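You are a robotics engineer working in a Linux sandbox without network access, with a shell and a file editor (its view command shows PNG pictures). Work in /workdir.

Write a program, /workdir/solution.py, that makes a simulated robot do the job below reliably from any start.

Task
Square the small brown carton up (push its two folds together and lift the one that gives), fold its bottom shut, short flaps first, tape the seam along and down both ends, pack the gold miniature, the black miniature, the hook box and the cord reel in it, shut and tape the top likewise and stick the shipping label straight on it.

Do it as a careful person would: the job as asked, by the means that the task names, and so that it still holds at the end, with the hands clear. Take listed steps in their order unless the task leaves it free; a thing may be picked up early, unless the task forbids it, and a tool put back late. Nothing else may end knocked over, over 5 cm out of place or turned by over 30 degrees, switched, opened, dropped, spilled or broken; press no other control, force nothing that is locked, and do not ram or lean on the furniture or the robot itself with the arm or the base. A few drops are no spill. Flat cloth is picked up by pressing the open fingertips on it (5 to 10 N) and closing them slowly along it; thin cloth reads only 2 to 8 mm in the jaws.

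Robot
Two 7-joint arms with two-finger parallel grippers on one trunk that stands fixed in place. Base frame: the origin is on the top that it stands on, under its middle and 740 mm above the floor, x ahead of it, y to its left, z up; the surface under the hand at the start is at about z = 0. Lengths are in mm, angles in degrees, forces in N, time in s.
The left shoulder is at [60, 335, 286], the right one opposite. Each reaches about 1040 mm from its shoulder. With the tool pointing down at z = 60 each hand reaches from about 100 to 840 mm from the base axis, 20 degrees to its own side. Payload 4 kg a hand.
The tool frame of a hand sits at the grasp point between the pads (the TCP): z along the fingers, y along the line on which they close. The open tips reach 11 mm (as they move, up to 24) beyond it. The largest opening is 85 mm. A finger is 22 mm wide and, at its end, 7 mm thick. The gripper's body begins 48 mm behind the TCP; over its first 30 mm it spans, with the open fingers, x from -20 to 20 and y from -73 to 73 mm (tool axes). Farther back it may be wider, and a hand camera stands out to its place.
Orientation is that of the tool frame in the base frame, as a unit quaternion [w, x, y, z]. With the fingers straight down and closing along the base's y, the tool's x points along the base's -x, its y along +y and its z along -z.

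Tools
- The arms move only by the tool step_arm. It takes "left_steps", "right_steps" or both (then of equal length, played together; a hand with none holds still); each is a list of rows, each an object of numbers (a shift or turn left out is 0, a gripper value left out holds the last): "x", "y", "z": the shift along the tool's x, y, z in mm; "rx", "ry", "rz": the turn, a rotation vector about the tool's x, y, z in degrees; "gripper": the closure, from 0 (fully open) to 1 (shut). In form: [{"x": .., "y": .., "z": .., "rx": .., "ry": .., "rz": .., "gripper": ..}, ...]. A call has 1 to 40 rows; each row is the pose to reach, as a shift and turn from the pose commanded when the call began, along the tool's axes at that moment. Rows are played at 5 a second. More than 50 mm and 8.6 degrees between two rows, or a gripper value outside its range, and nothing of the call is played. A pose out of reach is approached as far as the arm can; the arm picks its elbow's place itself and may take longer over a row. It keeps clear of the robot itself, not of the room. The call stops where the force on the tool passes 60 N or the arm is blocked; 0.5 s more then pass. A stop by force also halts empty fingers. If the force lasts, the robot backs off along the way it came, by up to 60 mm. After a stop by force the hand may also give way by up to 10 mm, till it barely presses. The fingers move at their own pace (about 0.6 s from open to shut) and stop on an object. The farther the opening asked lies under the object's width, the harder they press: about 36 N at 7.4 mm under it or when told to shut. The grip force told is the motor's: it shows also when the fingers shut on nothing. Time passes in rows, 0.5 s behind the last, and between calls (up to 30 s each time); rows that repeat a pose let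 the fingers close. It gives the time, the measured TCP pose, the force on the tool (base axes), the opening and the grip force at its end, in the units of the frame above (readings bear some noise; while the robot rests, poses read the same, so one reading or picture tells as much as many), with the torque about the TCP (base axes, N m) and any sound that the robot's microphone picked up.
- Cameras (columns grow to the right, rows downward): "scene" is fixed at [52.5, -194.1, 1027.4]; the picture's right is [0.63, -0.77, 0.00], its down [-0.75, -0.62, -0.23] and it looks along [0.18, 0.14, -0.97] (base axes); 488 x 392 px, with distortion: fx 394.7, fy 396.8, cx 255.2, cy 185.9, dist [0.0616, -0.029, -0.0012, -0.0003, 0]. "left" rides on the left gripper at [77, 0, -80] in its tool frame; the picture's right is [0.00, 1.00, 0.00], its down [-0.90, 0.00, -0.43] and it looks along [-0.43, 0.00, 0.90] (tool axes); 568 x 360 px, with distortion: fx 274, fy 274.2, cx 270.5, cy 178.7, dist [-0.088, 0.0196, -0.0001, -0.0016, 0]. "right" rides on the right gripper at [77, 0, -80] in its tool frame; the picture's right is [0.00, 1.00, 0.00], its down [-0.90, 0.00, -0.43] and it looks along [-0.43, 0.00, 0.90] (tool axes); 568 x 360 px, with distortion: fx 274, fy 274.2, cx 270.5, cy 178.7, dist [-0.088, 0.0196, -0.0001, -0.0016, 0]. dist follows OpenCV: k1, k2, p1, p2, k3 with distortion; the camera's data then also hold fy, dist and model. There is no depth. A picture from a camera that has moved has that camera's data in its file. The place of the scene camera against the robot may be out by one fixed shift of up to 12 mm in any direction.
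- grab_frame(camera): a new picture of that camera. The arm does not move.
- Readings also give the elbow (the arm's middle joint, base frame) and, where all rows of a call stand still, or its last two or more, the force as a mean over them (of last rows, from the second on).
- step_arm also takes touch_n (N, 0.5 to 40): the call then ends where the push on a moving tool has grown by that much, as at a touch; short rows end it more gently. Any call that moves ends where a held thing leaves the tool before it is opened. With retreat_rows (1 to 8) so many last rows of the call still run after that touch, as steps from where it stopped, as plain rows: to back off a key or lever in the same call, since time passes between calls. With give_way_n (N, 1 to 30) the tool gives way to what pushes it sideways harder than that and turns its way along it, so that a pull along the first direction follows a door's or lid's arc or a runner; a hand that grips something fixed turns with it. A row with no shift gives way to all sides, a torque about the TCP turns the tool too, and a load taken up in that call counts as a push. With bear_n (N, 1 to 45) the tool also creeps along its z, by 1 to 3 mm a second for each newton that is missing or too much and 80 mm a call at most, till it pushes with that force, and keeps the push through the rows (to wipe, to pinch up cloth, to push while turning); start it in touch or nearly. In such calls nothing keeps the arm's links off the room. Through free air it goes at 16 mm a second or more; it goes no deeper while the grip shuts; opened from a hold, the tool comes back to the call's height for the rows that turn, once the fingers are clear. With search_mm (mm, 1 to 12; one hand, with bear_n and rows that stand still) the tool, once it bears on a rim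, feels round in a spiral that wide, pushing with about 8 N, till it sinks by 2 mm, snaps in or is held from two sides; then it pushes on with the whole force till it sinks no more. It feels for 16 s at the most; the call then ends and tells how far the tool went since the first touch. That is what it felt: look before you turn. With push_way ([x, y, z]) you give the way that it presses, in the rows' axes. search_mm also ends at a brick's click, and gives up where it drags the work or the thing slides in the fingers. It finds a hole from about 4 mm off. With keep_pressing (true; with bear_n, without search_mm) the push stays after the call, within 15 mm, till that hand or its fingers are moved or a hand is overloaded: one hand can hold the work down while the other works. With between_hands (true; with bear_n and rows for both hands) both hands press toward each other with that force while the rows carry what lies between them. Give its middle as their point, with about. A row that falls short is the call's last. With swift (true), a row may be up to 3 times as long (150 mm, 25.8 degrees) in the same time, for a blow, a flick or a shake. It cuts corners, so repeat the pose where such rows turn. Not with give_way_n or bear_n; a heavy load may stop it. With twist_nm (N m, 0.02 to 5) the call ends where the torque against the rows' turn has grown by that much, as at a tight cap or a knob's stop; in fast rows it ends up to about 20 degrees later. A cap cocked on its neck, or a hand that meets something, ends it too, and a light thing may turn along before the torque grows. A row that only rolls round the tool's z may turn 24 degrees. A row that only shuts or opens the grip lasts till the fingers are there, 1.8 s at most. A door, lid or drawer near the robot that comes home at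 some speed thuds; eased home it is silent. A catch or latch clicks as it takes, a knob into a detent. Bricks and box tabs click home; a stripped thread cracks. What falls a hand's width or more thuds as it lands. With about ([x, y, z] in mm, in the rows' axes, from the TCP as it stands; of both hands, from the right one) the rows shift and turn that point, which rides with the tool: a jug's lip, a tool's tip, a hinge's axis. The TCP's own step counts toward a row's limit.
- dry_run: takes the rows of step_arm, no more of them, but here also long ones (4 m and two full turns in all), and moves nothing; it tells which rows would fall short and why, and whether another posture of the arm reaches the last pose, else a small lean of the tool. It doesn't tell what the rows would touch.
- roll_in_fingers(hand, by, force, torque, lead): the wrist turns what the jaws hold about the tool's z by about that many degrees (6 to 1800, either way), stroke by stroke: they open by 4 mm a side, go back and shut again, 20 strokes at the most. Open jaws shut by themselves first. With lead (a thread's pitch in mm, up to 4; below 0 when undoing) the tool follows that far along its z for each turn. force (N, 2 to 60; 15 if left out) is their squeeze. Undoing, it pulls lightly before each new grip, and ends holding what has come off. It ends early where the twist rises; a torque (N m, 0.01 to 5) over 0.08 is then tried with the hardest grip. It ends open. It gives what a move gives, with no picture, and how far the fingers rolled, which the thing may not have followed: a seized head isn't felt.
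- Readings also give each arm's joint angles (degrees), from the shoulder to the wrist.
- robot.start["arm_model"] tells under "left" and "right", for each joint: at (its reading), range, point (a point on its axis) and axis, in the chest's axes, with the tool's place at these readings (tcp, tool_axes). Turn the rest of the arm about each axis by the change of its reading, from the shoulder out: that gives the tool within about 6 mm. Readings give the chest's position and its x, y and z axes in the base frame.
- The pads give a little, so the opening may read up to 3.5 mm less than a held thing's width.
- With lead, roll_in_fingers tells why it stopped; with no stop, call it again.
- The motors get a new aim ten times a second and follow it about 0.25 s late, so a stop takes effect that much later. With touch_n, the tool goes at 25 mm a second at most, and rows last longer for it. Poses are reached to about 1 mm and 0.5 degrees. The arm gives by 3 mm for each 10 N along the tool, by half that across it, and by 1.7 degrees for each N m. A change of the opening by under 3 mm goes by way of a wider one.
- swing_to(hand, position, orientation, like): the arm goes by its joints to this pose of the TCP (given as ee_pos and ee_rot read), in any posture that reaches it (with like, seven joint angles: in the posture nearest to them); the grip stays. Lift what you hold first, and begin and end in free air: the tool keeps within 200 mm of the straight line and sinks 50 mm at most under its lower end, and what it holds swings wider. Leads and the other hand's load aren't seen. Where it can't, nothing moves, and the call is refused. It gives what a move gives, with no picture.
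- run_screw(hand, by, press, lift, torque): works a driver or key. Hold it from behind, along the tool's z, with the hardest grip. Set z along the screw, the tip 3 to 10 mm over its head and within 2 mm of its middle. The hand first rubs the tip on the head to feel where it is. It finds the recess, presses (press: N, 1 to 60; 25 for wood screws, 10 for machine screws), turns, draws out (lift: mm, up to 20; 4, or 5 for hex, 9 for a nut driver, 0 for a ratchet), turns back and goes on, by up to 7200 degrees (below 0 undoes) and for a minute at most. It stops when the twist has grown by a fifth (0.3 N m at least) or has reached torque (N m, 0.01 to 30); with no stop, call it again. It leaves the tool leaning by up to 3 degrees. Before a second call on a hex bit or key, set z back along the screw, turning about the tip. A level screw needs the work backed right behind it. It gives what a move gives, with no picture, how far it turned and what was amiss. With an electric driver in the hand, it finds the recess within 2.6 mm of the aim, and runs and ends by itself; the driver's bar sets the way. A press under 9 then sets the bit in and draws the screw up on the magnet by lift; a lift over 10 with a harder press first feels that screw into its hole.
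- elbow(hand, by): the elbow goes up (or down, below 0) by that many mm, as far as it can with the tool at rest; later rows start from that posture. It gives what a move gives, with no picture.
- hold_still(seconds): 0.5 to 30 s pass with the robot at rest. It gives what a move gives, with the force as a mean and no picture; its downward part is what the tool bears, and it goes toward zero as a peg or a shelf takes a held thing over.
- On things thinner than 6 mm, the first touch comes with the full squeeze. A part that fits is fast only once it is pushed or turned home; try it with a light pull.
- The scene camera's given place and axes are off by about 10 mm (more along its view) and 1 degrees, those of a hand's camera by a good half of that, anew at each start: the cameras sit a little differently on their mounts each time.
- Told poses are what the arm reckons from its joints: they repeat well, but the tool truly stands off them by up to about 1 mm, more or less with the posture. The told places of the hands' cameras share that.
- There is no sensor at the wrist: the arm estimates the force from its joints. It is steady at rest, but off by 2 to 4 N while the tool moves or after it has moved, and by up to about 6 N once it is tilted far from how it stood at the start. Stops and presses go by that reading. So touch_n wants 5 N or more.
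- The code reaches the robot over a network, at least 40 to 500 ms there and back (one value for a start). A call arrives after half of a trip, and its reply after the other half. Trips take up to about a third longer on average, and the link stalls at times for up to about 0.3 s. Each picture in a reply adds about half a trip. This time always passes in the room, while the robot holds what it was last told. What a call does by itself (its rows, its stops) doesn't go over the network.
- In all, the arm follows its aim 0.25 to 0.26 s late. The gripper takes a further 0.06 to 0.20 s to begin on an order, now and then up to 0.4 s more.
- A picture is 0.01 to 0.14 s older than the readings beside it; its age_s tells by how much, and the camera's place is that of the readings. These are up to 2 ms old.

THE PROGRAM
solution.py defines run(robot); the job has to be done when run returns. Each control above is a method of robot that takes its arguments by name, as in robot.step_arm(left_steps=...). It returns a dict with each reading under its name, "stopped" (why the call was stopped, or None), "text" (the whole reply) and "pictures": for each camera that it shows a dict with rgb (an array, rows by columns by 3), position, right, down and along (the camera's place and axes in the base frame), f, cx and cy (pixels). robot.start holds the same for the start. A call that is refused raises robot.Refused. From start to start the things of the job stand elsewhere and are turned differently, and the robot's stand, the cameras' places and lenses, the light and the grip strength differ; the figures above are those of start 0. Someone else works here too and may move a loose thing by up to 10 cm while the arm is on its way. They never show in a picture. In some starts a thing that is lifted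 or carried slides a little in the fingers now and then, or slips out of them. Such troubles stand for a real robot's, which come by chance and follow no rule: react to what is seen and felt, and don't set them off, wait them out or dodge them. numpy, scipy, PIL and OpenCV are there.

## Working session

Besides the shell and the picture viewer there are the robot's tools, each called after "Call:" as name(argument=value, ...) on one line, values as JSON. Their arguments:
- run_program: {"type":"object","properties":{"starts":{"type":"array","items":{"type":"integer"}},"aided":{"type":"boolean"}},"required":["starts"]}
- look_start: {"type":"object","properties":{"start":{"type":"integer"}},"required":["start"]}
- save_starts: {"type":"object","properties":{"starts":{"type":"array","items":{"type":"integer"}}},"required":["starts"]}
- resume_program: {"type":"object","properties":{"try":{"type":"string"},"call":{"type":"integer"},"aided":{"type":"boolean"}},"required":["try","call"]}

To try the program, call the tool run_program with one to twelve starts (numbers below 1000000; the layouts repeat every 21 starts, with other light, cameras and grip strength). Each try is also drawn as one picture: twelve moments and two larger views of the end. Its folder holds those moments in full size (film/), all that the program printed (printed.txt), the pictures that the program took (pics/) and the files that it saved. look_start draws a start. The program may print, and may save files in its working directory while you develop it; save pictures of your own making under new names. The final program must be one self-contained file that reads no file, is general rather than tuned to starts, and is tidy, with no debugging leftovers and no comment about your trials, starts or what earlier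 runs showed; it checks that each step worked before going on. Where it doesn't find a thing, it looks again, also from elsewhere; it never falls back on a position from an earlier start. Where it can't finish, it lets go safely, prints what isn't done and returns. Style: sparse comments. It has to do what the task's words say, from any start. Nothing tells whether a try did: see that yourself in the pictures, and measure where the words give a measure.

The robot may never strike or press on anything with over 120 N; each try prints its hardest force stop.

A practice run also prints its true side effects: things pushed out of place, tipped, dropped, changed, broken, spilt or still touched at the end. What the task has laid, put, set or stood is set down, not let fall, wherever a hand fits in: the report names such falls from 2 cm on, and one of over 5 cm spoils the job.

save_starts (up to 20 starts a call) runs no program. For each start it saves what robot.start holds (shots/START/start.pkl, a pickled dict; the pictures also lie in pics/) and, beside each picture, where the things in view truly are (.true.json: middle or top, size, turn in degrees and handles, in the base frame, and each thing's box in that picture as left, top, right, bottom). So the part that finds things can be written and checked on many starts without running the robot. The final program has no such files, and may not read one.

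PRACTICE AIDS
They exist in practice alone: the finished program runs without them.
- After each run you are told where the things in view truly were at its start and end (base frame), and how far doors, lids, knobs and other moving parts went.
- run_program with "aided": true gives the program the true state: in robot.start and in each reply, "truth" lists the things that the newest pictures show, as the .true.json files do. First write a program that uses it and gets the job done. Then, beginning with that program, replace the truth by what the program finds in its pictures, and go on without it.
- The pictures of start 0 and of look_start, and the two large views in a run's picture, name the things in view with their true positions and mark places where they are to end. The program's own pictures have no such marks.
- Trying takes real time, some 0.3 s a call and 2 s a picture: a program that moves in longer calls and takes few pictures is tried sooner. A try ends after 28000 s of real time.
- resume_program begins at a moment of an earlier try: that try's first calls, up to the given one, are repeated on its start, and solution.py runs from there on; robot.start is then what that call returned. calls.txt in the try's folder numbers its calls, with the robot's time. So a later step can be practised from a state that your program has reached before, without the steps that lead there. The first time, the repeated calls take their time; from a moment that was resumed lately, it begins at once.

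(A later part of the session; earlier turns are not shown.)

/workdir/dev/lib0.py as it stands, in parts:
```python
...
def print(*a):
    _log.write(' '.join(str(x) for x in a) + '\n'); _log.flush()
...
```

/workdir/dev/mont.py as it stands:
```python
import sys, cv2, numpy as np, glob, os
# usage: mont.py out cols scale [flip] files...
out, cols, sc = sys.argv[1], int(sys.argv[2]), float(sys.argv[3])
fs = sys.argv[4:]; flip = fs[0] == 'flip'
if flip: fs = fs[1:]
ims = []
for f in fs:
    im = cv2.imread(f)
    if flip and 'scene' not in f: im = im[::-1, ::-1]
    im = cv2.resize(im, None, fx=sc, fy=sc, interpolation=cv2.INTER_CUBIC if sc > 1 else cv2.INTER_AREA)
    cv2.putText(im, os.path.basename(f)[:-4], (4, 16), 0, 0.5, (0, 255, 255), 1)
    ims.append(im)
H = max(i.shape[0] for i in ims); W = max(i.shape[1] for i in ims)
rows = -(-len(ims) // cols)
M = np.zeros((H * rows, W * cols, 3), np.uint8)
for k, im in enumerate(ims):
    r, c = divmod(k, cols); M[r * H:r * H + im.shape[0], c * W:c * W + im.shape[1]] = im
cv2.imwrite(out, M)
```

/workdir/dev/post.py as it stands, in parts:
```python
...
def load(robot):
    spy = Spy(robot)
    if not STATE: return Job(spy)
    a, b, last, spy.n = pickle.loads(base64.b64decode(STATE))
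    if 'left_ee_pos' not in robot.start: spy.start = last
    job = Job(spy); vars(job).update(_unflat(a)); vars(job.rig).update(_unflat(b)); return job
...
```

```bash
cd /workdir; cat src/p0.py; cat src/p1.py
```

```text
"""Makes up the small brown carton, packs it, tapes it and labels it. Lengths in mm, angles in degrees."""
import re
from heapq import heappop, heappush
from itertools import combinations, product

import cv2
import numpy as np
from scipy.optimize import least_squares
from scipy.spatial.transform import Rotation

X, Y, Z = np.eye(3)
HANDS = ('left', 'right')


class Trouble(Exception):
    pass


class Slipped(Trouble):
    pass


# ---------------------------------------------------------------- geometry

def V(*a):
    return np.array(a, float)


def unit(v):
    return v / np.linalg.norm(v, axis=-1, keepdims=True)


def rot(axis, deg):
    x, y, z = unit(axis)
    K = np.array([[0, -z, y], [z, 0, -x], [-y, x, 0]])
    return np.eye(3) + np.sin(np.radians(deg)) * K + (1 - np.cos(np.radians(deg))) * K @ K


def rvec(R):
    return np.degrees(Rotation.from_matrix(R).as_rotvec())


def rmat(v):
    return Rotation.from_rotvec(np.radians(v)).as_matrix()


def slerp(R0, R1, k):
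    return R0 @ rmat(k * rvec(R0.T @ R1))


def frame(z, x):
    z = unit(z)
    x = unit(x - z * (x @ z))
    return np.column_stack([x, np.cross(z, x), z])


def heading(v):
    return np.degrees(np.arctan2(v[1], v[0]))


def wrap(deg, period=360):
    return (deg + period / 2) % period - period / 2


def ground(p, z=0.):
    return V(p[0], p[1], z)


class Block:
    """An upright block; c is the middle of its underside."""

    def __init__(self, c, yaw, size):
        self.c, self.yaw, self.size = V(*c), float(yaw), V(*size)
        self.R = rot(Z, yaw)

    def at(self, x=0., y=0., z=0.):
        return self.c + self.R @ V(x, y, z)

    def part(self, x, y, size, z=0.):
        return Block(self.at(x, y, z), self.yaw, size)

    def put(self, pose):
        """A pose given in the block's frame, in the base frame."""
        return (self.at(*pose[0]), self.R @ pose[1]) + tuple(pose[2:])

    def corners(self):
        return self.c + np.array(list(product((-.5, .5), (-.5, .5), (0, 1)))) * self.size @ self.R.T

    def distance(self, P):
        d = np.abs((P - self.at(z=self.size[2] / 2)) @ self.R) - self.size / 2
        return np.linalg.norm(np.maximum(d, 0), axis=-1) + np.minimum(d.max(-1), 0)

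    def gap(self, other):
        axes = np.hstack([self.R, other.R])
        a, b = self.corners() @ axes, other.corners() @ axes
        return np.maximum(a.min(0) - b.max(0), b.min(0) - a.max(0)).max()

    def off(self, other, period=360):
        """How far the corners are from those of the same block elsewhere."""
        turn = np.radians(abs(wrap(self.yaw - other.yaw, period)))
        return np.linalg.norm(self.c - other.c) + turn * self.size[:2].max() / 2


def between(a, b, k):
    return Block(a.c + (b.c - a.c) * k, a.yaw + (b.yaw - a.yaw) * k, a.size)


# ---------------------------------------------------------------- the arms

JOINTS = np.array([[60, 330, 157.6], [60, 335.4, 285.9], [60, 341.8, 496.3], [60, 335.4, 706.6],
                   [60, 329, 915], [60, 328.8, 1021], [60, 328.7, 1188.4], [60, 328.7, 1330.5]])
AXES = np.array([-Z, Y, Z, Y, Z, Y, Z])
LOW, HIGH = V(-175, -126, -175, 2, -175, -117, -175), V(175, 126, 175, 145, 175, 117, 175)
SIDE = {'left': 1, 'right': -1}
CAMERA = V(77, 0, -80)


def forward(hand, q):
    """Tool position and axes, joint positions and joint axes."""
    mirror = V(1, SIDE[hand], 1)
    P, A = JOINTS * mirror, AXES * mirror * SIDE[hand]
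    R, p, points, axes = np.eye(3), P[0], [], []
    for j in range(7):
        points.append(p)
        axes.append(R @ A[j])
        R = R @ rot(A[j], q[j])
        p = p + R @ (P[j + 1] - P[j])
    return p, R * V(-1, -1, 1), np.array(points), np.array(axes)


def inverse(hand, p, R, q):
    """Joint angles near q, with its third joint kept, and the error left."""
    q = V(*q)
    for _ in range(50):
        p1, R1, points, axes = forward(hand, q)
        e = np.r_[(p - p1) / 300, np.radians(rvec(R @ R1.T))]
        if np.abs(e).max() < 3e-4:
            break
        J = np.vstack([np.cross(axes, p1 - points).T / 300, axes.T])
        J[:, 2] = 0
        dq = J.T @ np.linalg.solve(J @ J.T + 3e-4 * np.eye(6), e)
        q += np.degrees(dq * min(1, .5 / (np.abs(dq).max() + 1e-9)))
        q[[0, 4, 6]] = wrap(q[[0, 4, 6]])
    return q, np.abs(e).max()


def posture(hand, p, R, swivel=0):
    """Elbow-up joint angles for a pose, and their margin to the limits (below 0: out of reach)."""
    wrist = p - 309.5 * R[:, 2] - JOINTS[1] * V(1, SIDE[hand], 1)
    for q5, q7 in ((0, 90), (0, -90), (70, 0), (-70, 0)):
        q, error = inverse(hand, p, R, [-SIDE[hand] * heading(wrist), 20, swivel, 110, q5, 50, q7])
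        if abs(q[4]) > 90:
            q[4:] = wrap(q[4] + 180), -q[5], wrap(q[6] + 180)
        if error < 1e-3:
            return q, np.minimum(q - LOW, HIGH - q).min()
    return q, -90.


def reach(width):
    """How far the fingertips stand out beyond the TCP."""
    return np.interp(width, [0, 20, 45, 65, 85], [24, 23.7, 21.5, 17.5, 11])


def hand_balls(width):
    """The hand as balls (x, y, z, radius) in the tool frame; the first twelve are the fingertips."""
    r, k = reach(width), 43 + .12 * width
    balls = [(x, s * (width / 2 + 4), r - d, 5.5) for d in (5, 18, 32) for s in (-1, 1) for x in (-6, 6)]
    balls += [(0, s * (width / 2 + 12), r - 48, 14) for s in (-1, 1)]
    balls += [(0, y * k, -65, 20) for y in (-1, -.5, 0, .5, 1)]
    balls += [(80, 0, -88, 19), (55, 0, -105, 16), (42, 20, -152, 25), (42, -20, -152, 25)]
    return np.array(balls + [(0, 0, z, 42) for z in (-105, -140, -180, -225, -270)] + [(0, 0, -309, 50)])


def placed(balls, p, R):
    return np.c_[p + balls[:, :3] @ R.T, balls[:, 3]]


def arm_balls(hand, q, width):
    """Hand, then six balls of the forearm, then the elbow and seven of the upper arm."""
    p, R, J, _ = forward(hand, q)
    links = [np.r_[J[5] + (J[3] - J[5]) * t, 44] for t in np.linspace(.15, .85, 6)] + [np.r_[J[3], 58]]
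    links += [np.r_[J[3] + (J[1] - J[3]) * t, 46] for t in np.linspace(.12, .88, 7)]
    return np.vstack([placed(hand_balls(width), p, R), links])


def touching(point, R, out, width=0.):
    """Pose and opening at which the foremost edge of the fingertips meets a surface (normal: out) at point."""
    k = np.clip(R.T @ out / .06, -1, 1)
    return point - R @ V(-11 * k[0], -(7 + width / 2) * k[1], reach(width)), R, width


def rolling(point, R, out, width=0.):
    """Like touching, but the fingertips roll over the surface as it turns, and don't slide."""
    k = np.clip(R.T @ out / .06, -1, 1)
    edge = R @ V(-11 * k[0], -(7 + width / 2) * k[1], 0)
    along = edge - out * (edge @ out)
    return touching(point + along * np.linalg.norm(edge) / max(np.linalg.norm(along), 1e-6), R, out, width)


def shifted(pose, by):
    return (pose[0] + by,) + tuple(pose[1:])


def looking(eye, target, up):
    """The pose whose camera sits at eye and looks at target, with the picture's top toward up."""
    R = frame(target - eye, up) @ rot(Y, 25.46)
    return eye - R @ CAMERA, R


# ---------------------------------------------------------------- pictures

def on_bench(P):
    return (P[..., 0] > -55) & (P[..., 1] < 395) & (P[..., 1] > -700)


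class View:
    """A picture of a hand camera. mount holds the camera's true turn and shift against its told place."""

    def __init__(self, picture, mount):
        self.rgb = np.asarray(picture['rgb'], np.uint8)
        self.K = np.array([[picture['f'], 0, picture['cx']], [0, picture.get('fy', picture['f']), picture['cy']], [0, 0, 1]])
        self.dist = V(*picture.get('dist', [0] * 5))
        self.told = V(*picture['position']), np.column_stack([picture[k] for k in ('right', 'down', 'along')])
        self.mount = mount
        self.hidden = np.zeros(self.rgb.shape[:2], np.uint8)
        self.maps = {}

    def logs(self):
        return np.log(cv2.GaussianBlur(np.float32(self.rgb), (0, 0), .8) + 4)

    def sort_colours(self, table):
        """table: the log colour of the table top as this camera sees it."""
        L = self.logs() - np.float32(table)
        red, light, blue = L[..., 0] - L[..., 1], L[..., 1], L[..., 2] - L[..., 1]
        green = (red < .085) & (red > -.15) & (blue > -.2) & (blue < .085)
        if green.mean() > .05:
            light = light - np.median(light[green])
        glare = (light > .4) & (red > .04)
        self.tint = red, blue
        self.maps = {name: np.float32(m) for name, m in dict(
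            table=green,
            card=(red > .17) & (red < .8) & (blue < -.03),
            yellow=(blue < -.56) & (red < .62) | glare & (blue < .03) & (red < .3) & (light > .42),
            dark=(light < -.08) & (red > .05) & (red < .3) & (blue > -.06) & (blue < .3),
            blue=blue > .3,
            white=(light > .25) & (blue > 0) & (red > .04) & (red < .25),
            red=(red > .33) & (blue > .12 - .37 * red)).items()}

    def sample(self, image, pixels, outside=0):
        at = np.float32(pixels).reshape(pixels.shape[0], -1, 2)
        return cv2.remap(image, at, None, cv2.INTER_LINEAR, borderValue=outside)

    def unseen(self, pixels):
        return self.sample(np.float32(self.hidden), pixels, 1) > .01

    def pose(self):
        p, R = self.told
        return p + R @ self.mount[3:], R @ rmat(self.mount[:3])

    def pixels(self, P):
        p, R = self.pose()
        Q = (P - p) @ R
        x, y = (Q[..., i] / np.maximum(Q[..., 2], 1) for i in (0, 1))
        k1, k2, p1, p2, k3 = self.dist
        r = np.minimum(x * x + y * y, 2.2)
        s = 1 + r * (k1 + r * (k2 + r * k3))
        return np.stack([self.K[0, 0] * (x * s + 2 * p1 * x * y + p2 * (r + 2 * x * x)) + self.K[0, 2],
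                         self.K[1, 1] * (y * s + p1 * (r + 2 * y * y) + 2 * p2 * x * y) + self.K[1, 2]], -1)

    def own_rays(self, pixels):
        xy = cv2.undistortPoints(np.float64(pixels).reshape(-1, 1, 2), self.K, self.dist)[:, 0]
        return unit(np.c_[xy, np.ones(len(xy))])

    def hide(self, balls):
        p, R = self.pose()
        for ball in balls:
            d = ball[:3] - p
            if d @ R[:, 2] > ball[3] + 5:
                A = frame(d, R[:, 0] + 1e-3)
                r = ball[3] / np.sqrt(max(1 - (ball[3] / np.linalg.norm(d)) ** 2, .1))
                t = np.linspace(0, 2 * np.pi, 12, endpoint=False)[:, None]
                rim = self.pixels(ball[:3] + r * (np.cos(t) * A[:, 0] + np.sin(t) * A[:, 1]))
                cv2.fillConvexPoly(self.hidden, cv2.convexHull(np.clip(rim, -3000, 3000).astype(np.int32)), 1)


def calibrate(views, mounts):
    """Finds the cameras' mounts from features that several views share; returns where the features are."""
    sift = cv2.SIFT_create(contrastThreshold=.012)
    found = []
    for v in views:
        grey = cv2.cvtColor(v.rgb, cv2.COLOR_RGB2GRAY)
        keys, marks = sift.detectAndCompute(cv2.normalize(grey, None, 0, 255, cv2.NORM_MINMAX), 1 - v.hidden)
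        # OpenCV's SIFT reports its points a quarter of a pixel too far right and down.
        found.append((v.own_rays(np.array([k.pt for k in keys]) - .25), marks))
    tracks = {}
    for i, j in combinations(range(len(views)), 2):
        (pi, Ri), (pj, Rj) = views[i].pose(), views[j].pose()
        a, b = found[i][0] @ Ri.T, found[j][0] @ Rj.T
        near = np.abs(unit(np.cross(a, pj - pi)) @ b.T) < .06
        cost = np.sqrt(np.maximum((found[i][1] ** 2).sum(1)[:, None] + (found[j][1] ** 2).sum(1) - 2 * found[i][1] @ found[j][1].T, 0))
        cost[~near] = 1e4
        two = np.partition(cost, 1, axis=1)
        for m, n in enumerate(cost.argmin(1)):
            if two[m, 0] < min(.7 * two[m, 1], 230) and cost[:, n].argmin() == m:
                track = tracks.setdefault((i, m), {(i, m)}) | tracks.setdefault((j, n), {(j, n)})
                tracks.update(dict.fromkeys(track, track))
    tracks = sorted({tuple(sorted(t)) for t in tracks.values() if len({i for i, _ in t}) == len(t)})
    track, view = np.array([(k, i) for k, t in enumerate(tracks) for i, _ in t]).T
    rays = np.array([found[i][0][m] for t in tracks for i, m in t])
    prior = np.tile([.5, .5, .5, 4, 4, 4], len(mounts))
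    points = np.zeros((len(tracks), 3))

    def misses(x):
        for k, mount in enumerate(mounts):
            mount[:] = x[6 * k:6 * k + 6]
        p, R = (np.array(a)[view] for a in zip(*[v.pose() for v in views]))
        d = np.einsum('nij,nj->ni', R, rays)
        M = np.eye(3) - d[:, :, None] * d[:, None]
        A, B = np.tile(1e-9 * np.eye(3), (len(tracks), 1, 1)), np.zeros((len(tracks), 3, 1))
        np.add.at(A, track, M)
        np.add.at(B, track, M @ p[..., None])
        points[:] = np.linalg.solve(A, B)[:, :, 0]
        return 274 * (unit(points[track] - p) - d)

    x, good = np.zeros(len(prior)), np.ones(len(track), bool)
    for limit in (8, 2.5, 1.2, .9):
        bad = track[np.linalg.norm(misses(x), axis=1) > limit]
        good = ~np.isin(track, bad)
        x = least_squares(lambda x: np.r_[misses(x)[good].ravel(), .5 * x / prior], x, x_scale=prior,
                          loss='soft_l1', f_scale=limit / 4, max_nfev=15).x
    misses(x)
    return points[np.unique(track[good])]


def table_colour(views):
    L = np.concatenate([v.logs()[v.hidden == 0][::7] for v in views])
    tint = L[:, [0, 2]] - L[:, 1:2]
    count, a, b = np.histogram2d(*tint.T, bins=(50, 60), range=((-.38, .12), (-.5, .1)))
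    i, j = np.unravel_index(cv2.GaussianBlur(count, (0, 0), 2).argmax(), count.shape)
    return np.median(L[np.linalg.norm(tint - (a[i], b[j]), axis=1) < .06], axis=0)


def search(views, colour, size, z, centre, radius, yaws, against=None):
    """Places for a level rectangle of that colour at height z, the best first: middle, yaw and score (1 at most)."""
    step = 6. if max(size) > 200 else 3.
    n = int((radius + max(size) / 2 + 16) / step)
    u = np.arange(-n, n + 1) * step
    P = V(centre[0], centre[1], z) + u[:, None, None] * Y + u[None, :, None] * X
    votes, count, rim = 0, 0, 0
    for v in views:
        pixels = v.pixels(P)
        seen = np.float32(~v.unseen(pixels) & on_bench(P))
        hit = v.sample(v.maps[colour], pixels)
        votes = votes + seen * (hit - (v.sample(v.maps[against], pixels) if against else 1 - hit))
        rim, count = rim + seen * hit, count + seen
    votes, rim = (np.float32(m / np.maximum(count, min(len(views), 2) * .7)) for m in (votes, rim))
    inner, outer = (tuple(int(round((s + d) / step / 2 - .5)) * 2 + 1 for s in size[:2]) for d in (0, 8 * step))
    scores = []
    for yaw in yaws:
        M = cv2.getRotationMatrix2D((n, n), float(yaw), 1)
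        a, b = (cv2.warpAffine(m, M, m.shape) for m in (votes, rim))
        ring = (cv2.blur(b, outer) * np.prod(outer) - cv2.blur(b, inner) * np.prod(inner)) / (np.prod(outer) - np.prod(inner))
        scores.append(cv2.warpAffine(np.float32(cv2.blur(a, inner) - .7 * ring), M, a.shape, flags=cv2.WARP_INVERSE_MAP))
    best, turn = np.where(np.hypot(u[:, None], u) <= radius, np.max(scores, 0), -9), np.argmax(scores, 0)
    places = []
    while len(places) < 4 and best.max() > -.5:
        at = np.unravel_index(best.argmax(), best.shape)
        places.append((ground(P[at]), yaws[turn[at]], best[at]))
        best[np.linalg.norm(P - P[at], axis=2) < .45 * max(size[:2])] = -9
    return places


def oblong(length, width, x=0., y=0.):
    return np.array([(1, -1), (1, 1), (-1, 1), (-1, -1)]) * (length / 2, width / 2) + (x, y)


def circle(radius, x=0., y=0.):
    t = np.linspace(0, 2 * np.pi, 24, endpoint=False)
    return radius * 1.005 * np.c_[np.cos(t), np.sin(t)] + (x, y)


def contour(plan, low, high, eye, edges):
    """Points and directions along the outline of a prism seen from eye, all in the prism's frame."""
    A, B = plan, np.roll(plan, -1, 0)
    facing = (B - A)[:, 1] * (eye[0] - A[:, 0]) - (B - A)[:, 0] * (eye[1] - A[:, 1]) > 0
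    inner = 'inner' in edges
    lines = [(V(*a, low), V(*b, low)) for a, b, f in zip(A, B, facing) if f and 'foot' in edges]
    lines += [(V(*a, high), V(*b, high)) for a, b, f in zip(A, B, facing) if (inner or not f) and 'top' in edges]
    if high - low > 20:
        lines += [(V(*a, low), V(*a, high)) for a, f, g in zip(A, facing, np.roll(facing, 1)) if f != g or f and inner]
    points = [(a + (b - a) * t, unit(b - a)) for a, b in lines
              for t in np.linspace(0, 1, int(np.clip(np.linalg.norm(b - a) / 4, 1, 30)) + 2)[1:-1]]
    return np.array(points).reshape(-1, 2, 3).transpose(1, 0, 2)


def find_edges(view, colour, against, P, D, middle, span):
    """For outline points P with directions D: where the picture has the edge, its normal, whether found and seen."""
    at = view.pixels(P)
    normal = unit((view.pixels(P + D) - at) @ np.array([[0, 1], [-1, 0]]) + 1e-9)
    normal *= np.sign(((at - view.pixels(middle)) * normal).sum(1))[:, None]
    s = np.arange(-span - 5, span + 5.1, .5)
    pixels = at[:, None] + s[:, None] * normal[:, None]
    inside = view.sample(view.maps[colour], pixels)
    rgb, unseen = view.sample(np.float32(view.rgb), pixels), view.unseen(pixels)
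    if against == 'any':
        L = np.log(rgb + 4)
        outside = np.clip(np.linalg.norm(L - np.roll(L, 10, 1), axis=2) / .35, 0, 1)
    else:
        outside = view.sample(view.maps[against], pixels) if against else 1 - inside
    inside, outside = (cv2.blur(m * ~unseen, (5, 1)) for m in (inside, outside))
    slope = np.linalg.norm(np.roll(rgb, 1, 1) - np.roll(rgb, -1, 1), axis=2)
    step = (np.roll(inside, 5, 1) * np.roll(outside, -5, 1))[:, 10:-10]
    k = (step * (1 + np.sqrt(slope[:, 10:-10])) * (1 - .3 * np.abs(s[10:-10]) / span)).argmax(1)
    rows = np.arange(len(P))[:, None]
    window = k[:, None] + 10 + np.arange(-3, 4)
    weight = slope[rows, window] ** 2 + 1e-6
    offset = (weight * s[window]).sum(1) / weight.sum(1)
    seen = ~unseen[:, len(s) // 2 - 6:len(s) // 2 + 7].any(1)
    return at + offset[:, None] * normal, normal, seen & (step[rows[:, 0], k] > .55), seen


def fit(views, parts, c, yaw, spans=(10, 5, 3), edges=('top', 'foot')):
    """Fits prisms (plan, low, high, colour, background) to the views: place, yaw and the share of the outline found."""
    x = V(c[0], c[1], yaw)
    for span in spans:
        found, total = [], 0
        c, R = ground(x), rot(Z, x[2])
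        for v, (plan, low, high, colour, against) in product(views, parts):
            P, D = contour(plan, low, high, R.T @ (v.pose()[0] - c), edges)
            if len(P):
                middle = c + R @ V(*plan.mean(0), (low + high) / 2)
                at, normal, ok, seen = find_edges(v, colour, against, c + P @ R.T, D @ R.T, middle, span)
                found.append((v, P[ok], at[ok], normal[ok]))
                total += seen.sum()
        if sum(len(f[1]) for f in found) < 12:
            return c, x[2], 0.

        def misses(y):
            return np.concatenate([((v.pixels(ground(y) + P @ rot(Z, y[2]).T) - at) * normal).sum(1) for v, P, at, normal in found])

        x0 = x
        x = least_squares(lambda y: np.r_[misses(y), .05 * (y - x0)], x, loss='cauchy', f_scale=span / 4).x
    return ground(x), x[2], (np.abs(misses(x)) < 1.5).sum() / total
```

```bash
cd /workdir; cat src/p2.py; cat dev/post.py dev/build.py dev/lg.sh dev/pic.py; ls runs | tail -5; ls runs/$(ls runs | tail -1)
```

```text
# ---------------------------------------------------------------- the things

FLAT, TUBE = (293, 406, 12), (197, 228, 291)
WALLS, FLAP = 105, 94
LABEL, LABEL_Z = (114, 91, 1), 75
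BOARD = (130, 270, 11)
HUB, ROLLER = V(36, 9, 24), V(141.5, -50.5, 0)
GUN_Z = 29
ON_GUN = V(-52, -17, 0), frame(V(1, 0, -1), X)
ITEMS = {'gold miniature': ('yellow', (105, 24, 80)), 'black miniature': ('dark', (105, 24, 80)),
         'hook box': ('yellow', (70, 45, 26)), 'cord reel': ('blue', (52, 52, 37))}


def best_fit(views, parts, places, least):
    fits = [fit(views, parts, c, yaw) + (score,) for c, yaw, score in places]
    fits = [f for f in fits if f[2] >= least]
    return max(fits, key=lambda f: f[2] + f[3]) if fits else None


def find_flat(views, near, radius):
    places = search(views, 'card', FLAT, 9, near, radius, range(-88, 90, 4), 'table')[:2]
    found = best_fit(views, [(oblong(*FLAT[:2]), 0, FLAT[2], 'card', 'table')], places, .35)
    return found and Block(found[0], wrap(found[1], 180), FLAT)


def find_label(views, near, radius):
    places = search(views, 'white', LABEL, LABEL_Z, near, radius, range(-90, 90, 5), 'table')
    found = best_fit(views, [(oblong(*LABEL[:2]), LABEL_Z, LABEL_Z, 'white', None)], places, .7)
    return found and Block(ground(found[0], LABEL_Z), wrap(found[1], 180), LABEL)


def find_gun(views, near, radius):
    top = GUN_Z + HUB[2]
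    places = []
    for hub, _, score in search(views, 'red', (58, 58), top, near, radius + 40, [0, 45])[:2]:
        for handle, _, more in search(views, 'red', (120, 20), GUN_Z + 14, hub, 150, range(0, 180, 4)):
            if abs(np.linalg.norm(hub - handle) - 128) < 25:
                yaw = heading(hub - handle) - 11.7
                places.append((hub - rot(Z, yaw) @ ground(HUB), yaw, score + more))
    parts = [(circle(37, *HUB[:2]), top, top, 'red', None), (oblong(124, 20.5, -90, -17), GUN_Z - 14, GUN_Z + 14, 'red', None)]
    found = best_fit(views, parts, places, .55)
    return found and Block(found[0], wrap(found[1]), (307, 125, 58))


def find_board(views, near, radius):
    places = search(views, 'card', BOARD, BOARD[2], near, radius, range(0, 180, 4), 'table')[:2]
    found = best_fit(views, [(oblong(*BOARD[:2]), 0, BOARD[2], 'card', 'table')], places, .35)
    return found and Block(found[0], found[1], BOARD)


def find_leaflet(points):
    """The leaflet, which leans back by 30 degrees, as a stack of blocks, from the features on its front."""
    P = points[(points[:, 0] > 400) & (points[:, 2] > 12) & (points[:, 2] < 265)]
    foot = P[:, 0] - .577 * P[:, 2]
    tries = [(np.abs(foot - x - k * P[:, 1]) < 6, x, k) for x in range(380, 600, 4) for k in np.arange(-.4, .4, .02)]
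    on, x, k = max(tries, key=lambda t: t[0].sum())
    if on.sum() < 25:
        return None
    k, x = np.polyfit(P[on, 1], foot[on], 1)
    ends = np.percentile(P[on, 1], [1, 99])
    front = Block((x + k * ends.mean(), ends.mean(), 0), -np.degrees(np.arctan(k)), (0, 0, 0))
    length = max(440, 820 - np.ptp(ends))
    return [front.part(96 + 13 * n, 0, (192 - 26 * n, length, 45), 45 * n) for n in range(6)]


def find_item(views, name, near, radius, others, lies):
    """lies: pairs of a size, as the thing may lie, and the height of what it may lie on."""
    colour, results = ITEMS[name][0], []
    for size, z in lies:
        upright_reel = name == 'cord reel' and size[2] < 40
        places = search(views, colour, (46, 46) if upright_reel else size, z + size[2], near, radius,
                        [0, 45] if upright_reel else range(0, 180, 6))
        places = [p for p in places if all(b.distance(ground(p[0], z + size[2] / 2)) > 8 for b in others)]
        part = (circle(26), z + 37, z + 37) if upright_reel else (oblong(*size[:2]), z, z + size[2])
        found = best_fit(views, [part + (colour, None)], places, .3)
        if found:
            results.append((found[2] + found[3], Block(ground(found[0], z), found[1], size)))
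    return max(results, key=lambda r: r[0])[1] if results else None


def find_box(views, guess, shut, radius):
    """The standing carton near where it should be. Flaps may be bent, so its walls count most."""
    top = guess.size[2]
    if shut:
        low, high, edges = top - WALLS, top, ('inner', 'top', 'foot') if top == WALLS else ('inner', 'top')
    else:
        low, high, edges = 0, top - FLAP - 5, ('inner', 'foot')
    parts = [(oblong(*TUBE[:2]), low, high, 'card', 'any')]
    shifts = np.linspace(-radius, radius, int(radius / 20) + 2)
    fits = [fit(views, parts, guess.at(x, y), guess.yaw, (14, 7, 3), edges) for x, y in [(0, 0)] + list(product(shifts, shifts))]
    c, yaw, share = max(fits, key=lambda f: f[2])
    return Block(c, yaw, guess.size) if share >= .45 else None


def tape_on_end(views, box, side):
    """How much more orange the upper middle of an end wall is than the card beside it."""
    x, z = np.meshgrid([-10, 0, 10, -60, -45, 45, 60], box.size[2] - np.arange(10, 33, 4))
    P = box.c + np.stack([x, 0 * x + side * TUBE[1] / 2, z], -1) @ box.R.T
    view = max(views, key=lambda v: side * unit(v.pose()[0] - P[0, 0]) @ box.R[:, 1])
    red, blue = (view.sample(tint, view.pixels(P)) for tint in view.tint)
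    orange = red - blue
    return np.median(orange[:, :3], 1) - np.median(orange[:, 3:], 1)


def hub_in_hand(view, tool):
    """Shift (x, y, z) and pitch of the tape gun against the way in which it should lie in the hand."""
    G = tool[1] @ ON_GUN[1].T
    rim = np.c_[circle(37.5, *HUB[:2]), np.full(24, HUB[2])]

    def moved(P, x):
        return tool[0] + ((P - ON_GUN[0]) @ rot(Y, x[3]).T + x[:3]) @ G.T

    x = np.zeros(4)
    for span in (30, 12, 6, 6):
        P = moved(rim, x)
        at, normal, ok, seen = find_edges(view, 'red', None, P, unit(np.roll(P, 1, 0) - np.roll(P, -1, 0)), P.mean(0), span)
        if ok.sum() < 8:
            return None
        across = at[:, None] + np.arange(-6, 6.1, .5)[:, None] * normal[:, None]
        at = across[range(len(at)), view.sample(view.logs().sum(2), across).argmin(1)]  # the dark groove round the hub
        x = least_squares(lambda y: np.r_[((view.pixels(moved(rim, y)) - at) * normal).sum(1)[ok], y * (.05, .05, 2, 1.5)], x, loss='cauchy', f_scale=span / 4).x
    return x


# ================= development harness
import pickle, base64, traceback, sys, time as _time
np.set_printoptions(precision=1, suppress=True, linewidth=200)
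STATE = FIRST = None; LAST = None; SIM = globals().get('SIM', False)
_log = open('log.txt', 'w')
def log(*a):
    _log.write(' '.join(' '.join(str(x).split()).replace('[ ', '[').replace(' ]', ']') for x in a) + '\n'); _log.flush()
def _truth(r):
    out = []
    for t in r.get('truth', []):
        nm = t['name']
        if nm.startswith('small brown'):
            nm = nm[19:]
            if nm == 'inside': out.append(f"in{t['top']}/{t['yaw']}")
            elif nm == '' and 'yaw' in t: out.append(f"body{t['centre']}/{t['yaw']}/{t.get('tilt')}")
            elif nm == 'left wall': out.append(f"W={t['now']:.0f}")
            elif 'flap' in nm and abs(t['now']) > 2.5: out.append(f"{nm[0]}{nm.split()[1][0].upper()}={t['now']:.0f}")
        elif 'centre' in t and 'yaw' in t:
            k = (tuple(t['centre']), t['yaw'], t.get('tilt'))
            if _seen.get(nm) != k: out.append(f"{nm}{t['centre']}/{t['yaw']}/{t.get('tilt')}"); _seen[nm] = k
    s = ' '.join(sorted(out)).replace('.0', '').replace(', ', ',')
    if s and s != _seen.get(0): log('      T', s)
    _seen[0] = s
_seen = {}
class Spy:
    def __init__(s, r): s.r, s.start, s.Refused, s.n = r, r.start, r.Refused, 0
    def __getattr__(s, name):
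        def call(**k):
            s.n += 1
            try: r = getattr(s.r, name)(**k)
            except s.Refused as e: log(s.n, 'REFUSED', name, e); raise
            if name == 'grab_frame': log(s.n, 'picture', k['camera']); _truth(r)
            for line in r.get('text', '').split('\n'):
                if 'short' in line or 'reach' in line: log(s.n, 'SHORT', line[-200:])
            if r.get('sound'): log(s.n, 'SOUND', r['sound'])
            if r.get('stopped') and 'changed by' not in r['stopped']: log(s.n, 'STOP', r['stopped'][:110], *[(h[0], r[h + '_ee_pos'], r[h + '_force']) for h in HANDS])
            return r
        return call
def _where():
    f = sys._getframe(2)
    while f and type(f.f_locals.get('self')).__name__ != 'Job': f = f.f_back
    return f'{f.f_code.co_name}:{f.f_lineno}' if f else ''
def _show(rig, h, tag):
    l = rig.last
    log(rig.robot.n, f"{l['time']:.0f}s", tag, h[0], np.round(rig.pose(h)[0]).astype(int), 'd', rig.give(h), 'F', np.round(l[h + '_force']).astype(int), 'w', round(rig.width(h), 1), *(['g', rig.give(h, (ROLLER - ON_GUN[0]) @ ON_GUN[1])] if 'tape' in tag and h == 'right' or 'press' in tag else []), *(['q', np.round(rig.joints(h)).astype(int)] if 'travel' in tag else []))
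_move, _travel, _note = Rig.move, Rig.travel, Job.note
def move(rig, left=None, right=None, **k):
    w = _where()
    if SIM: rig.robot.r.tag = w
    try: r = _move(rig, left, right, **k)
    finally:
        for h, x in zip(HANDS, (left, right)):
            if x is not None: _show(rig, h, w + (' TOUCH' if rig.last['stopped'] else ''))
        _truth(rig.last)
    return r
def travel(rig, h, *a):
    w = _where()
    if SIM: rig.robot.r.tag = w + '*'
    try: _travel(rig, h, *a)
    finally: _show(rig, h, w + ' travel')
def note(job, name, b): log('   note', name, b.c, round(b.yaw, 1), b.size); _note(job, name, b)
Rig.move, Rig.travel, Job.note = move, travel, note
def _tell(name, show=lambda r: r):
    f = globals()[name]
    def g(*a, **k):
        r = f(*a, **k); log('   =', name, *([r.c, round(r.yaw, 1), r.size, 'q', _Q[-1:]] if isinstance(r, Block) else [show(r)])); return r
    globals()[name] = g
_Q = []; _fit = fit
def fit(*a, **k):
    r = _fit(*a, **k); _Q.append(round(float(r[2]), 2)); return r
for _n in ('find_flat', 'find_label', 'find_gun', 'find_item', 'find_box', 'hub_in_hand'): _tell(_n)
_tell('tape_on_end', lambda r: r * 100); _tell('plan_rise', lambda r: f'{r[0].knots[0]} {r[0].knots[3]} {r[1]:.1f}')
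_tell('calibrate', len)
def _flat(x):
    if isinstance(x, Block): return ('Block', x.c, x.yaw, x.size)
    if isinstance(x, Rise): return ('Rise', x.x, x.fold, x.z)
    if isinstance(x, dict): return {k: _flat(v) for k, v in x.items()}
    return [_flat(v) for v in x] if isinstance(x, list) else x
def _unflat(x):
    if isinstance(x, tuple) and len(x) == 4 and isinstance(x[0], str) and x[0] == 'Block': return Block(*x[1:])
    if isinstance(x, tuple) and len(x) == 4 and isinstance(x[0], str) and x[0] == 'Rise':
        r = Rise(x[1]); r.fold, r.z = x[2:]; return r
    if isinstance(x, dict): return {k: _unflat(v) for k, v in x.items()}
    return [_unflat(v) for v in x] if isinstance(x, list) else x
def save(job, name):
    if not SIM:
        pickle.dump((_flat({k: v for k, v in vars(job).items() if k != 'rig'}), _flat({k: v for k, v in vars(job.rig).items() if k not in ('robot', 'random', 'last')}), {k: v for k, v in job.rig.last.items() if k not in ('pictures', 'truth')}, job.rig.robot.n), open(f'state_{name}_{job.rig.robot.n}.pkl', 'wb'))
def load(robot):
    spy = Spy(robot)
    if not STATE: return Job(spy)
    a, b, last, spy.n = pickle.loads(base64.b64decode(STATE))
    if 'left_ee_pos' not in robot.start: spy.start = last
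    job = Job(spy); vars(job).update(_unflat(a)); vars(job.rig).update(_unflat(b)); return job
def _saving(name):
    f = getattr(Job, name)
    def g(job, *a): save(job, name + ''.join(str(x) for x in a if isinstance(x, int))); return f(job, *a)
    setattr(Job, name, g)
_saving('tape')
def run(robot):
    job = load(robot); _truth(robot.start)
    try:
        if 'custom' in globals(): return custom(job, job.rig)
        for k, (name, step) in list(enumerate(job.steps()))[int(FIRST or 0):LAST]:
            log('==', k, name); save(job, k); step()
        log('== finished'); save(job, 'end')
    except Trouble as e: log('TROUBLE', e); print('TROUBLE', e); SIM or robot.grab_frame(camera='scene')
    except Exception: log(traceback.format_exc()); print(traceback.format_exc()[-600:])
"""build.py [final | dev [run_dir step]] [extra.py]"""
import sys, glob, base64, os
src = ''.join(open(f).read() for f in sorted(glob.glob('/workdir/src/p?.py')))
a = sys.argv[1:]
if a[0] != 'final':
    src += open('/workdir/dev/post.py').read()
    if len(a) > 2 and not a[1].endswith('.py'):
        d = glob.glob(f'/workdir/runs/{a[1]}*')[0]; f = glob.glob(f'{d}/state_{a[2]}_*.pkl')[0]
        print(os.path.basename(d), 'call', f.split('_')[-1][:-4])
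        src += f"\nSTATE = {base64.b64encode(open(f, 'rb').read())!r}\nFIRST = {a[2]!r}\n"
    if a[-1].endswith('.py'): src += open(a[-1]).read()
open('/workdir/solution.py', 'w').write(src)
#!/bin/bash
# lg.sh [run prefix] [from pattern] [width] : compact log without travel lines
d=$(ls -d /workdir/runs/${1}* | head -1); echo $d
awk -v p="${2:-.}" '$0 ~ p {on=1} on' $d/log.txt | grep -v " travel \| picture \|   note\|^note" | sed -E 's/^([0-9]+) [0-9]+s /\1 /; s/ d \[-?0\.[0-9]? -?0\.[0-9]? -?0\.[0-9]?\]//; s/\. / /g; s/\.\]/]/g; s/ w (0\.0|85\.[0-9]|84\.8)//; s/ [a-z][BT]=(90|89)//g; s/red tape gun/gun/; s/ in\[[^ ]*//; s/ F \[-?[0-2] -?[0-2] -?[0-3]\]//; s/ miniature//g' | awk '/^T/{if($0==last)next; last=$0} {print}' | cut -c1-${3:-130}
import sys, json, glob, os, time, pickle; sys.path.insert(0, "/workdir/dev")
exec(open('/workdir/dev/data.py').read())
exec(''.join(open(f'/workdir/src/{p}.py').read() for p in ('p3', 'p4', 'p5')))
def state(run, name='*'):
    fs = sorted(glob.glob(f'/workdir/runs/{run}*/state_{name}_*.pkl'), key=lambda f: int(f.split('_')[-1][:-4]))
    return pickle.load(open(fs[-1], 'rb'))
def pics(run, pat='t'): return sorted(glob.glob(f'/workdir/runs/{run}*/pics/*{pat}.png'))
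def view(f, st, width=85):
    v = load(f, st[1]['mounts']); v.hidden[:] = 0
    b = placed(hand_balls(width)[:19], *v.tool); b[:, 3] += 4; v.hide(np.vstack([b, MAST + (0, 0, 0, 4)] + [c + (0, 0, 0, 7) for c in COLUMNS.values()]))
    v.sort_colours(st[1]['table'][v.hand]); return v
056_start12
057_start12
058_start12
059_start12
060_start12
calls.txt
film
film.png
log.txt
pics
printed.txt
solution.py
state_6_246.pkl
state_7_326.pkl
state_end_367.pkl
state_tape105_283.pkl
```

```bash
cd /workdir; bash dev/lg.sh 060 "== 7" 170; ls runs/060*/pics; cat runs/060*/printed.txt
```

```text
/workdir/runs/060_start12
== 7 stick the label on
T W=88 body[149,-100,52]/88/90
T body[149,-100,52]/88/90
= find_label [339.4 -345.5 75] 0.2 [114 91 1] q [0.07]
335 stick_label:1531 l [278 -330 87] F [-3 -1 2] w 30.4
T W=88 body[149,-100,52]/88/90
336 stick_label:1532 l [300 -330 110] F [-3 -1 2] w 30.4
T W=88 body[149,-100,52]/88/90 shipping label[343,-346,87]/-90/0
337 stick_label:1533 l [292 -330 105] d [4.6 -0.3 4.4] F [2 0 6] w 0.8
T W=88 body[149,-100,52]/88/90 shipping label[337,-346,98]/-90/47
338 stick_label:1534 l [318 -330 250] F [-3 -2 1] w 0.5
T W=88 body[149,-100,52]/88/90 shipping label[351,-346,201]/-90/59
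339 stick_label:1542 l [214 -89 256] w 0.5
T W=88 body[149,-100,52]/88/90 shipping label[198,-122,205]/179/59
T W=88 body[149,-100,52]/88/90
341 stick_label:1544 l [214 -89 214] w 0.5
T W=88 body[149,-100,52]/88/90 shipping label[197,-121,163]/179/59
342 stick_label:1545 l [216 -51 136] d [0.2 -2.3 4] F [1 -4 13] w 0.8
T black[223,-138,47]/88/0 body[149,-94,52]/88/90 cord reel[247,-42,52]/19/0 gold[262,-137,47]/88/0 hook box[247,-42,20]/88/0 shipping label[198,-104,119]/178/0
T body[149,-94,52]/88/90 shipping label[198,-103,119]/178/0
346 stick_label:1552 r [199 -107 141]
T W=88 black[223,-137,47]/88/0 body[149,-94,52]/88/90
347 stick_label:1553 r [200 -106 130] d [0.1 0.1 2.3] F [0 1 7]
T W=88 body[149,-94,52]/88/90
348 stick_label:1554 l [215 -56 138] F [3 4 2] w 20.0
T W=88 body[149,-94,52]/88/90 shipping label[198,-102,117]/178/0
349 stick_label:1555 l [217 3 148] w 20.0
T W=88 body[149,-94,52]/88/90 shipping label[198,-97,106]/178/0
350 stick_label:1556 l [219 24 259] w 20.0
350 stick_label:1556 r [199 -107 252]
T W=88 body[149,-94,52]/88/90
354 stick_label:1560 r [198 -137 130] d [-0.5 -0.3 2.2] F [-1 2 5]
355 stick_label:1561 r [202 -38 146]
T W=88 black[224,-69,47]/83/0 body[153,-20,52]/83/90 cord reel[255,24,52]/14/0 gold[263,-71,47]/83/0 hook box[256,25,20]/83/0 shipping label[203,-27,106]/174/0
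356 stick_label:1560 r [178 -136 128]
T W=88 body[153,-20,52]/83/90
357 stick_label:1561 r [182 -37 147]
T W=88 black[237,3,47]/70/0 body[179,67,52]/70/90 cord reel[289,86,52]/1/0 gold[274,-8,47]/70/0 hook box[289,87,20]/70/0 shipping label[226,49,106]/160/0
358 stick_label:1560 r [218 -137 127]
T W=88 body[179,67,52]/70/90
359 stick_label:1561 r [221 -38 146]
T W=88 black[239,18,47]/67/0 body[185,85,52]/67/90 cord reel[295,99,52]/-2/0 gold[276,5,47]/67/0 hook box[295,99,20]/67/0 shipping label[230,64,106]/158/0
360 stick_label:1560 r [162 -136 128]
T W=88 body[185,85,52]/67/90
361 stick_label:1561 r [166 -37 147]
362 stick_label:1560 r [234 -138 128]
363 stick_label:1561 r [238 -38 147]
T W=88 black[239,20,47]/67/0 body[185,87,52]/67/90 cord reel[295,100,52]/-2/0 gold[276,6,47]/67/0 hook box[296,100,20]/67/0 shipping label[230,66,106]/157/0
364 stick_label:1562 r [200 -92 282]
T W=88 body[185,87,52]/67/90
366 view_box:1087 r [374 -273 325]
T W=88 body[185,87,52]/67/90 order board[347,231,6]/60/0
T W=88 body[185,87,52]/67/90
== finished
295_right.json
295_right.png
319_right.json
319_right.png
321_right.json
321_right.png
326_right.json
326_right.png
330_right.json
330_right.png
338_right.json
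338_right.png
375_left.json
375_left.png
378_right.json
378_right.png
380_right.json
380_right.png
382_right.json
382_right.png
385_right.json
385_right.png
395_right.json
395_right.png
401_right.json
401_right.png
407_right.json
407_right.png
424_right.json
424_right.png
```

View /workdir/runs/060_start12/film.png

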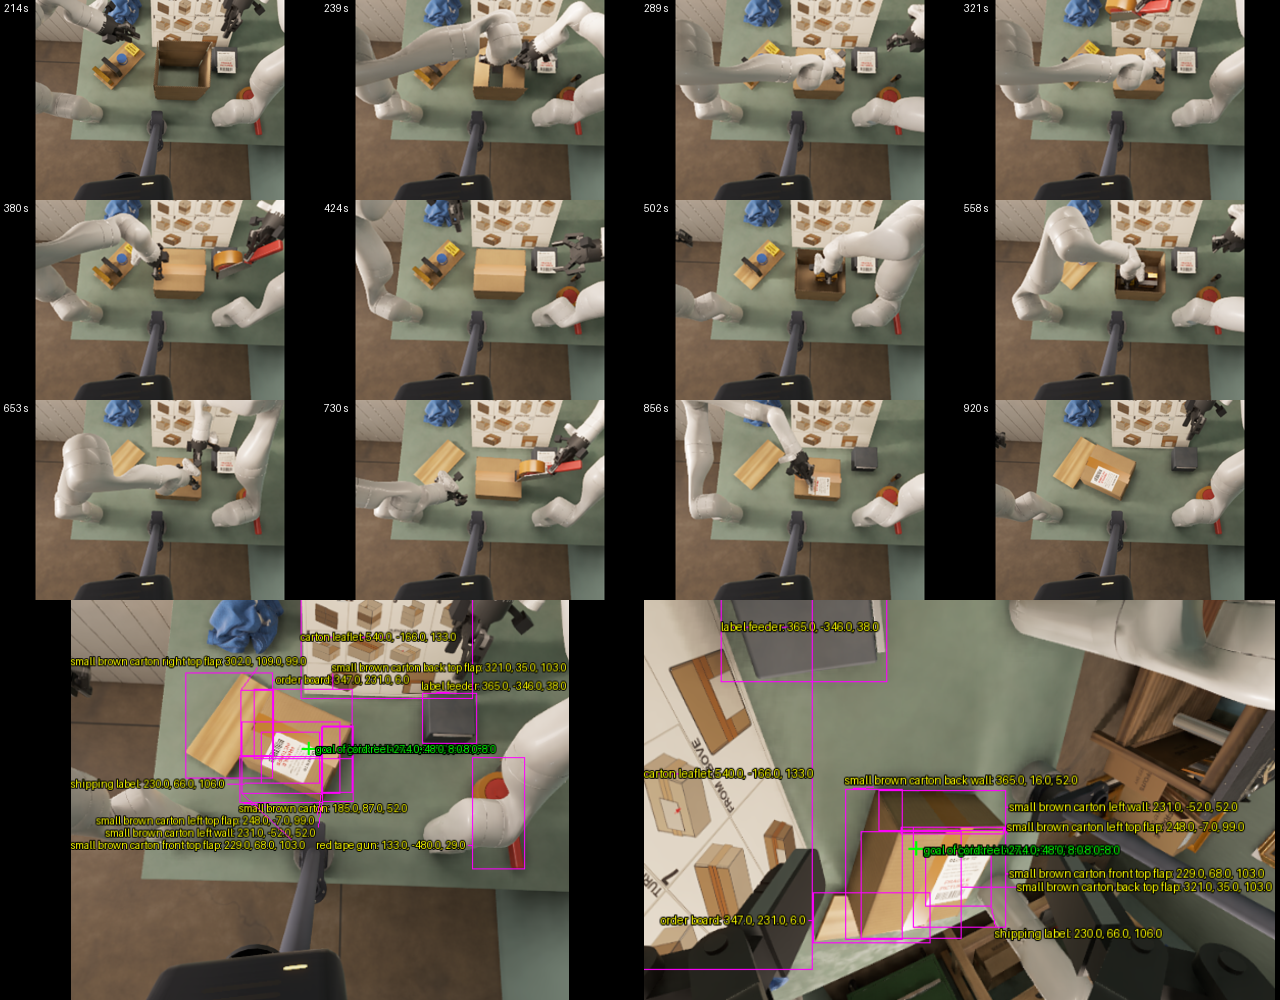

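```bash
cd /workdir; python3 dev/mont.py m0.png 2 1.2 runs/060*/pics/{375_left,380_right,382_right,395_right,401_right,407_right}.png; grep -n "label" runs/060*/log.txt | head -20; python3 - <<'E'
import json,glob
for f in sorted(glob.glob('/workdir/shots/12/pics/*true.json')+glob.glob('/workdir/shots/12/*true.json'))[:1]:
    d=json.load(open(f))
    for t in (d if isinstance(d,list) else d.get('things',d)): print({k:v for k,v in t.items() if k!='box'})
E
```

```text
1:T W=88 black miniature[223,-143,47]/88/0 body[148,-100,52]/88/90 cord reel[246,-48,52]/20/0 gold miniature[262,-142,47]/88/0 hook box[246,-48,20]/88/0 in[245,-104,8]/88 label feeder[365,-346,38]/-90/0 order board[335,215,6]/51/0 shipping label[339,-346,75]/-90/0
128:== 7 stick the label on
135:= find_label [339.4 -345.5 75.] 0.2 [114. 91. 1.] q [0.07]
136:note label [339.4 -345.5 75.] 0.2 [114. 91. 1.]
137:331 814s stick_label:1524 travel r [380 -561 331] d [-0.5 -0.7 0.7] F [2 0 -2] w 84.8 q [-35 12 2 89 0 80 36]
138:334 826s stick_label:1530 travel l [289 -260 209] d [-0. 0.1 -0.6] F [-1 -2 1] w 84.8 q [78 31 1 116 -45 -27 79]
139:335 828s stick_label:1531 l [278 -330 87] d [0.2 0.1 -0.6] F [-3 -1 2] w 30.4
141:336 832s stick_label:1532 l [300 -330 110] d [0.4 -0.2 0.3] F [-3 -1 2] w 30.4
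142:T W=88 bB=90 bT=90 body[149,-100,52]/88/90 fT=90 in[246,-103,8]/88 lB=90 lT=90 shipping label[343,-346,87]/-90/0
143:337 834s stick_label:1533 l [292 -330 105] d [4.6 -0.3 4.4] F [2 0 6] w 0.8
144:T W=88 bB=90 bT=90 body[149,-100,52]/88/90 fT=90 in[246,-103,8]/88 lB=90 lT=90 shipping label[337,-346,98]/-90/47
145:338 842s stick_label:1534 l [318 -330 250] d [0.3 -0.5 0.2] F [-3 -2 1] w 0.5
146:T W=88 bT=90 body[149,-100,52]/88/90 fT=90 in[246,-103,8]/88 lB=90 lT=90 shipping label[351,-346,201]/-90/59
147:339 848s stick_label:1542 l [214 -89 256] d [-0.1 -0.6 0.1] F [2 0 1] w 0.5
148:T W=88 bT=90 body[149,-100,52]/88/90 fB=90 fT=90 in[246,-103,8]/88 lT=90 rB=90 rT=90 shipping label[198,-122,205]/179/59
151:341 850s stick_label:1544 l [214 -89 214] d [-0.4 0.1 0.2] F [2 1 2] w 0.5
152:T W=88 bT=90 body[149,-100,52]/88/90 fB=90 fT=90 in[246,-103,8]/88 lT=90 rB=90 rT=90 shipping label[197,-121,163]/179/59
153:342 856s stick_label:1545 l [216 -51 136] d [0.2 -2.3 4.] F [1 -4 13] w 0.8
154:T bB=90 bT=90 black miniature[223,-138,47]/88/0 body[149,-94,52]/88/90 cord reel[247,-42,52]/19/0 fB=90 fT=90 gold miniature[262,-137,47]/88/0 hook box[247,-42,20]/88/0 in[245,-98,8]/88 lT=90 rB=90 rT=90 shipping label[198,-104,119]/178/0
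155:344 865s stick_label:1550 travel r [200 -106 221] d [0.2 0.4 -0.1] F [2 0 -1] w 84.8 q [30 6 -5 123 -22 62 -116]
{'name': 'gold miniature', 'centre': [250.0, 284.0, 51.0], 'size': [105.0, 24.0, 80.0], 'yaw': 51.0, 'tilt': 0, 'foot_top_z': [11.0, 91.0]}
{'name': 'small brown carton inside', 'top': [70.0, -71.0, 99.0], 'size': [208.0, 178.0], 'yaw': -90.0}
{'name': 'black miniature', 'centre': [300.0, 243.0, 51.0], 'size': [105.0, 24.0, 80.0], 'yaw': 51.0, 'tilt': 0, 'foot_top_z': [11.0, 91.0]}
{'name': 'hook box', 'centre': [415.0, 150.0, 24.0], 'size': [70.0, 45.0, 26.0], 'yaw': 51.0, 'tilt': 0, 'foot_top_z': [11.0, 37.0]}
{'name': 'cord reel', 'centre': [354.0, 200.0, 30.0], 'size': [52.0, 52.0, 37.0], 'yaw': 51.0, 'tilt': 0, 'foot_top_z': [11.0, 48.0]}
{'name': 'shipping label', 'centre': [339.0, -346.0, 75.0], 'size': [91.0, 114.0, 0.0], 'yaw': -90.0, 'tilt': 0, 'foot_top_z': [75.0, 76.0]}
{'name': 'carton leaflet', 'centre': [540.0, -166.0, 133.0], 'size': [420.0, 193.0, 265.0], 'yaw': -90.0, 'tilt': 0, 'foot_top_z': [0.0, 265.0]}
{'name': 'order board', 'centre': [335.0, 215.0, 6.0], 'size': [130.0, 270.0, 11.0], 'yaw': 51.0, 'tilt': 0, 'foot_top_z': [0.0, 11.0]}
{'name': 'label feeder', 'centre': [365.0, -346.0, 38.0], 'size': [120.0, 118.0, 75.0], 'yaw': -90.0, 'tilt': 0, 'foot_top_z': [0.0, 75.0]}
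{'name': 'small brown carton left top flap', 'centre': [210.0, -56.0, 9.0], 'handles': [[250.0, -56.0, 9.0]], 'moves': 'turns', 'axis': [0.0, 1.0, -0.03], 'pivot': [162.0, -56.0, 9.0], 'now': 0.0, 'shut_open': [90.0, 0.0]}
{'name': 'small brown carton front top flap', 'centre': [214.0, -71.0, 2.0], 'handles': [[254.0, -71.0, 2.0]], 'moves': 'turns', 'axis': [0.0, -1.0, 0.0], 'pivot': [166.0, -71.0, 2.0], 'now': 0.0, 'shut_open': [90.0, 0.0]}
{'name': 'blue team shirt', 'centre': [654.0, 220.0, 31.0], 'corners': [[561.0, 172.0, 1.0], [752.0, 144.0, 18.0], [742.0, 242.0, 74.0], [583.0, 325.0, 2.0]], 'top_z': 101.0, 'own_corners': [[686.0, 232.0, 9.0], [660.0, 238.0, 1.0], [596.0, 307.0, 1.0], [681.0, 121.0, 2.0]], 'lies_open': 0.21, 'neck': [610.0, 204.0, 2.0]}
{'name': 'small brown carton back top flap', 'centre': [214.0, -261.0, 12.0], 'handles': [[254.0, -261.0, 12.0]], 'moves': 'turns', 'axis': [0.0, 1.0, 0.0], 'pivot': [166.0, -261.0, 12.0], 'now': 0.0, 'shut_open': [90.0, 0.0]}
```

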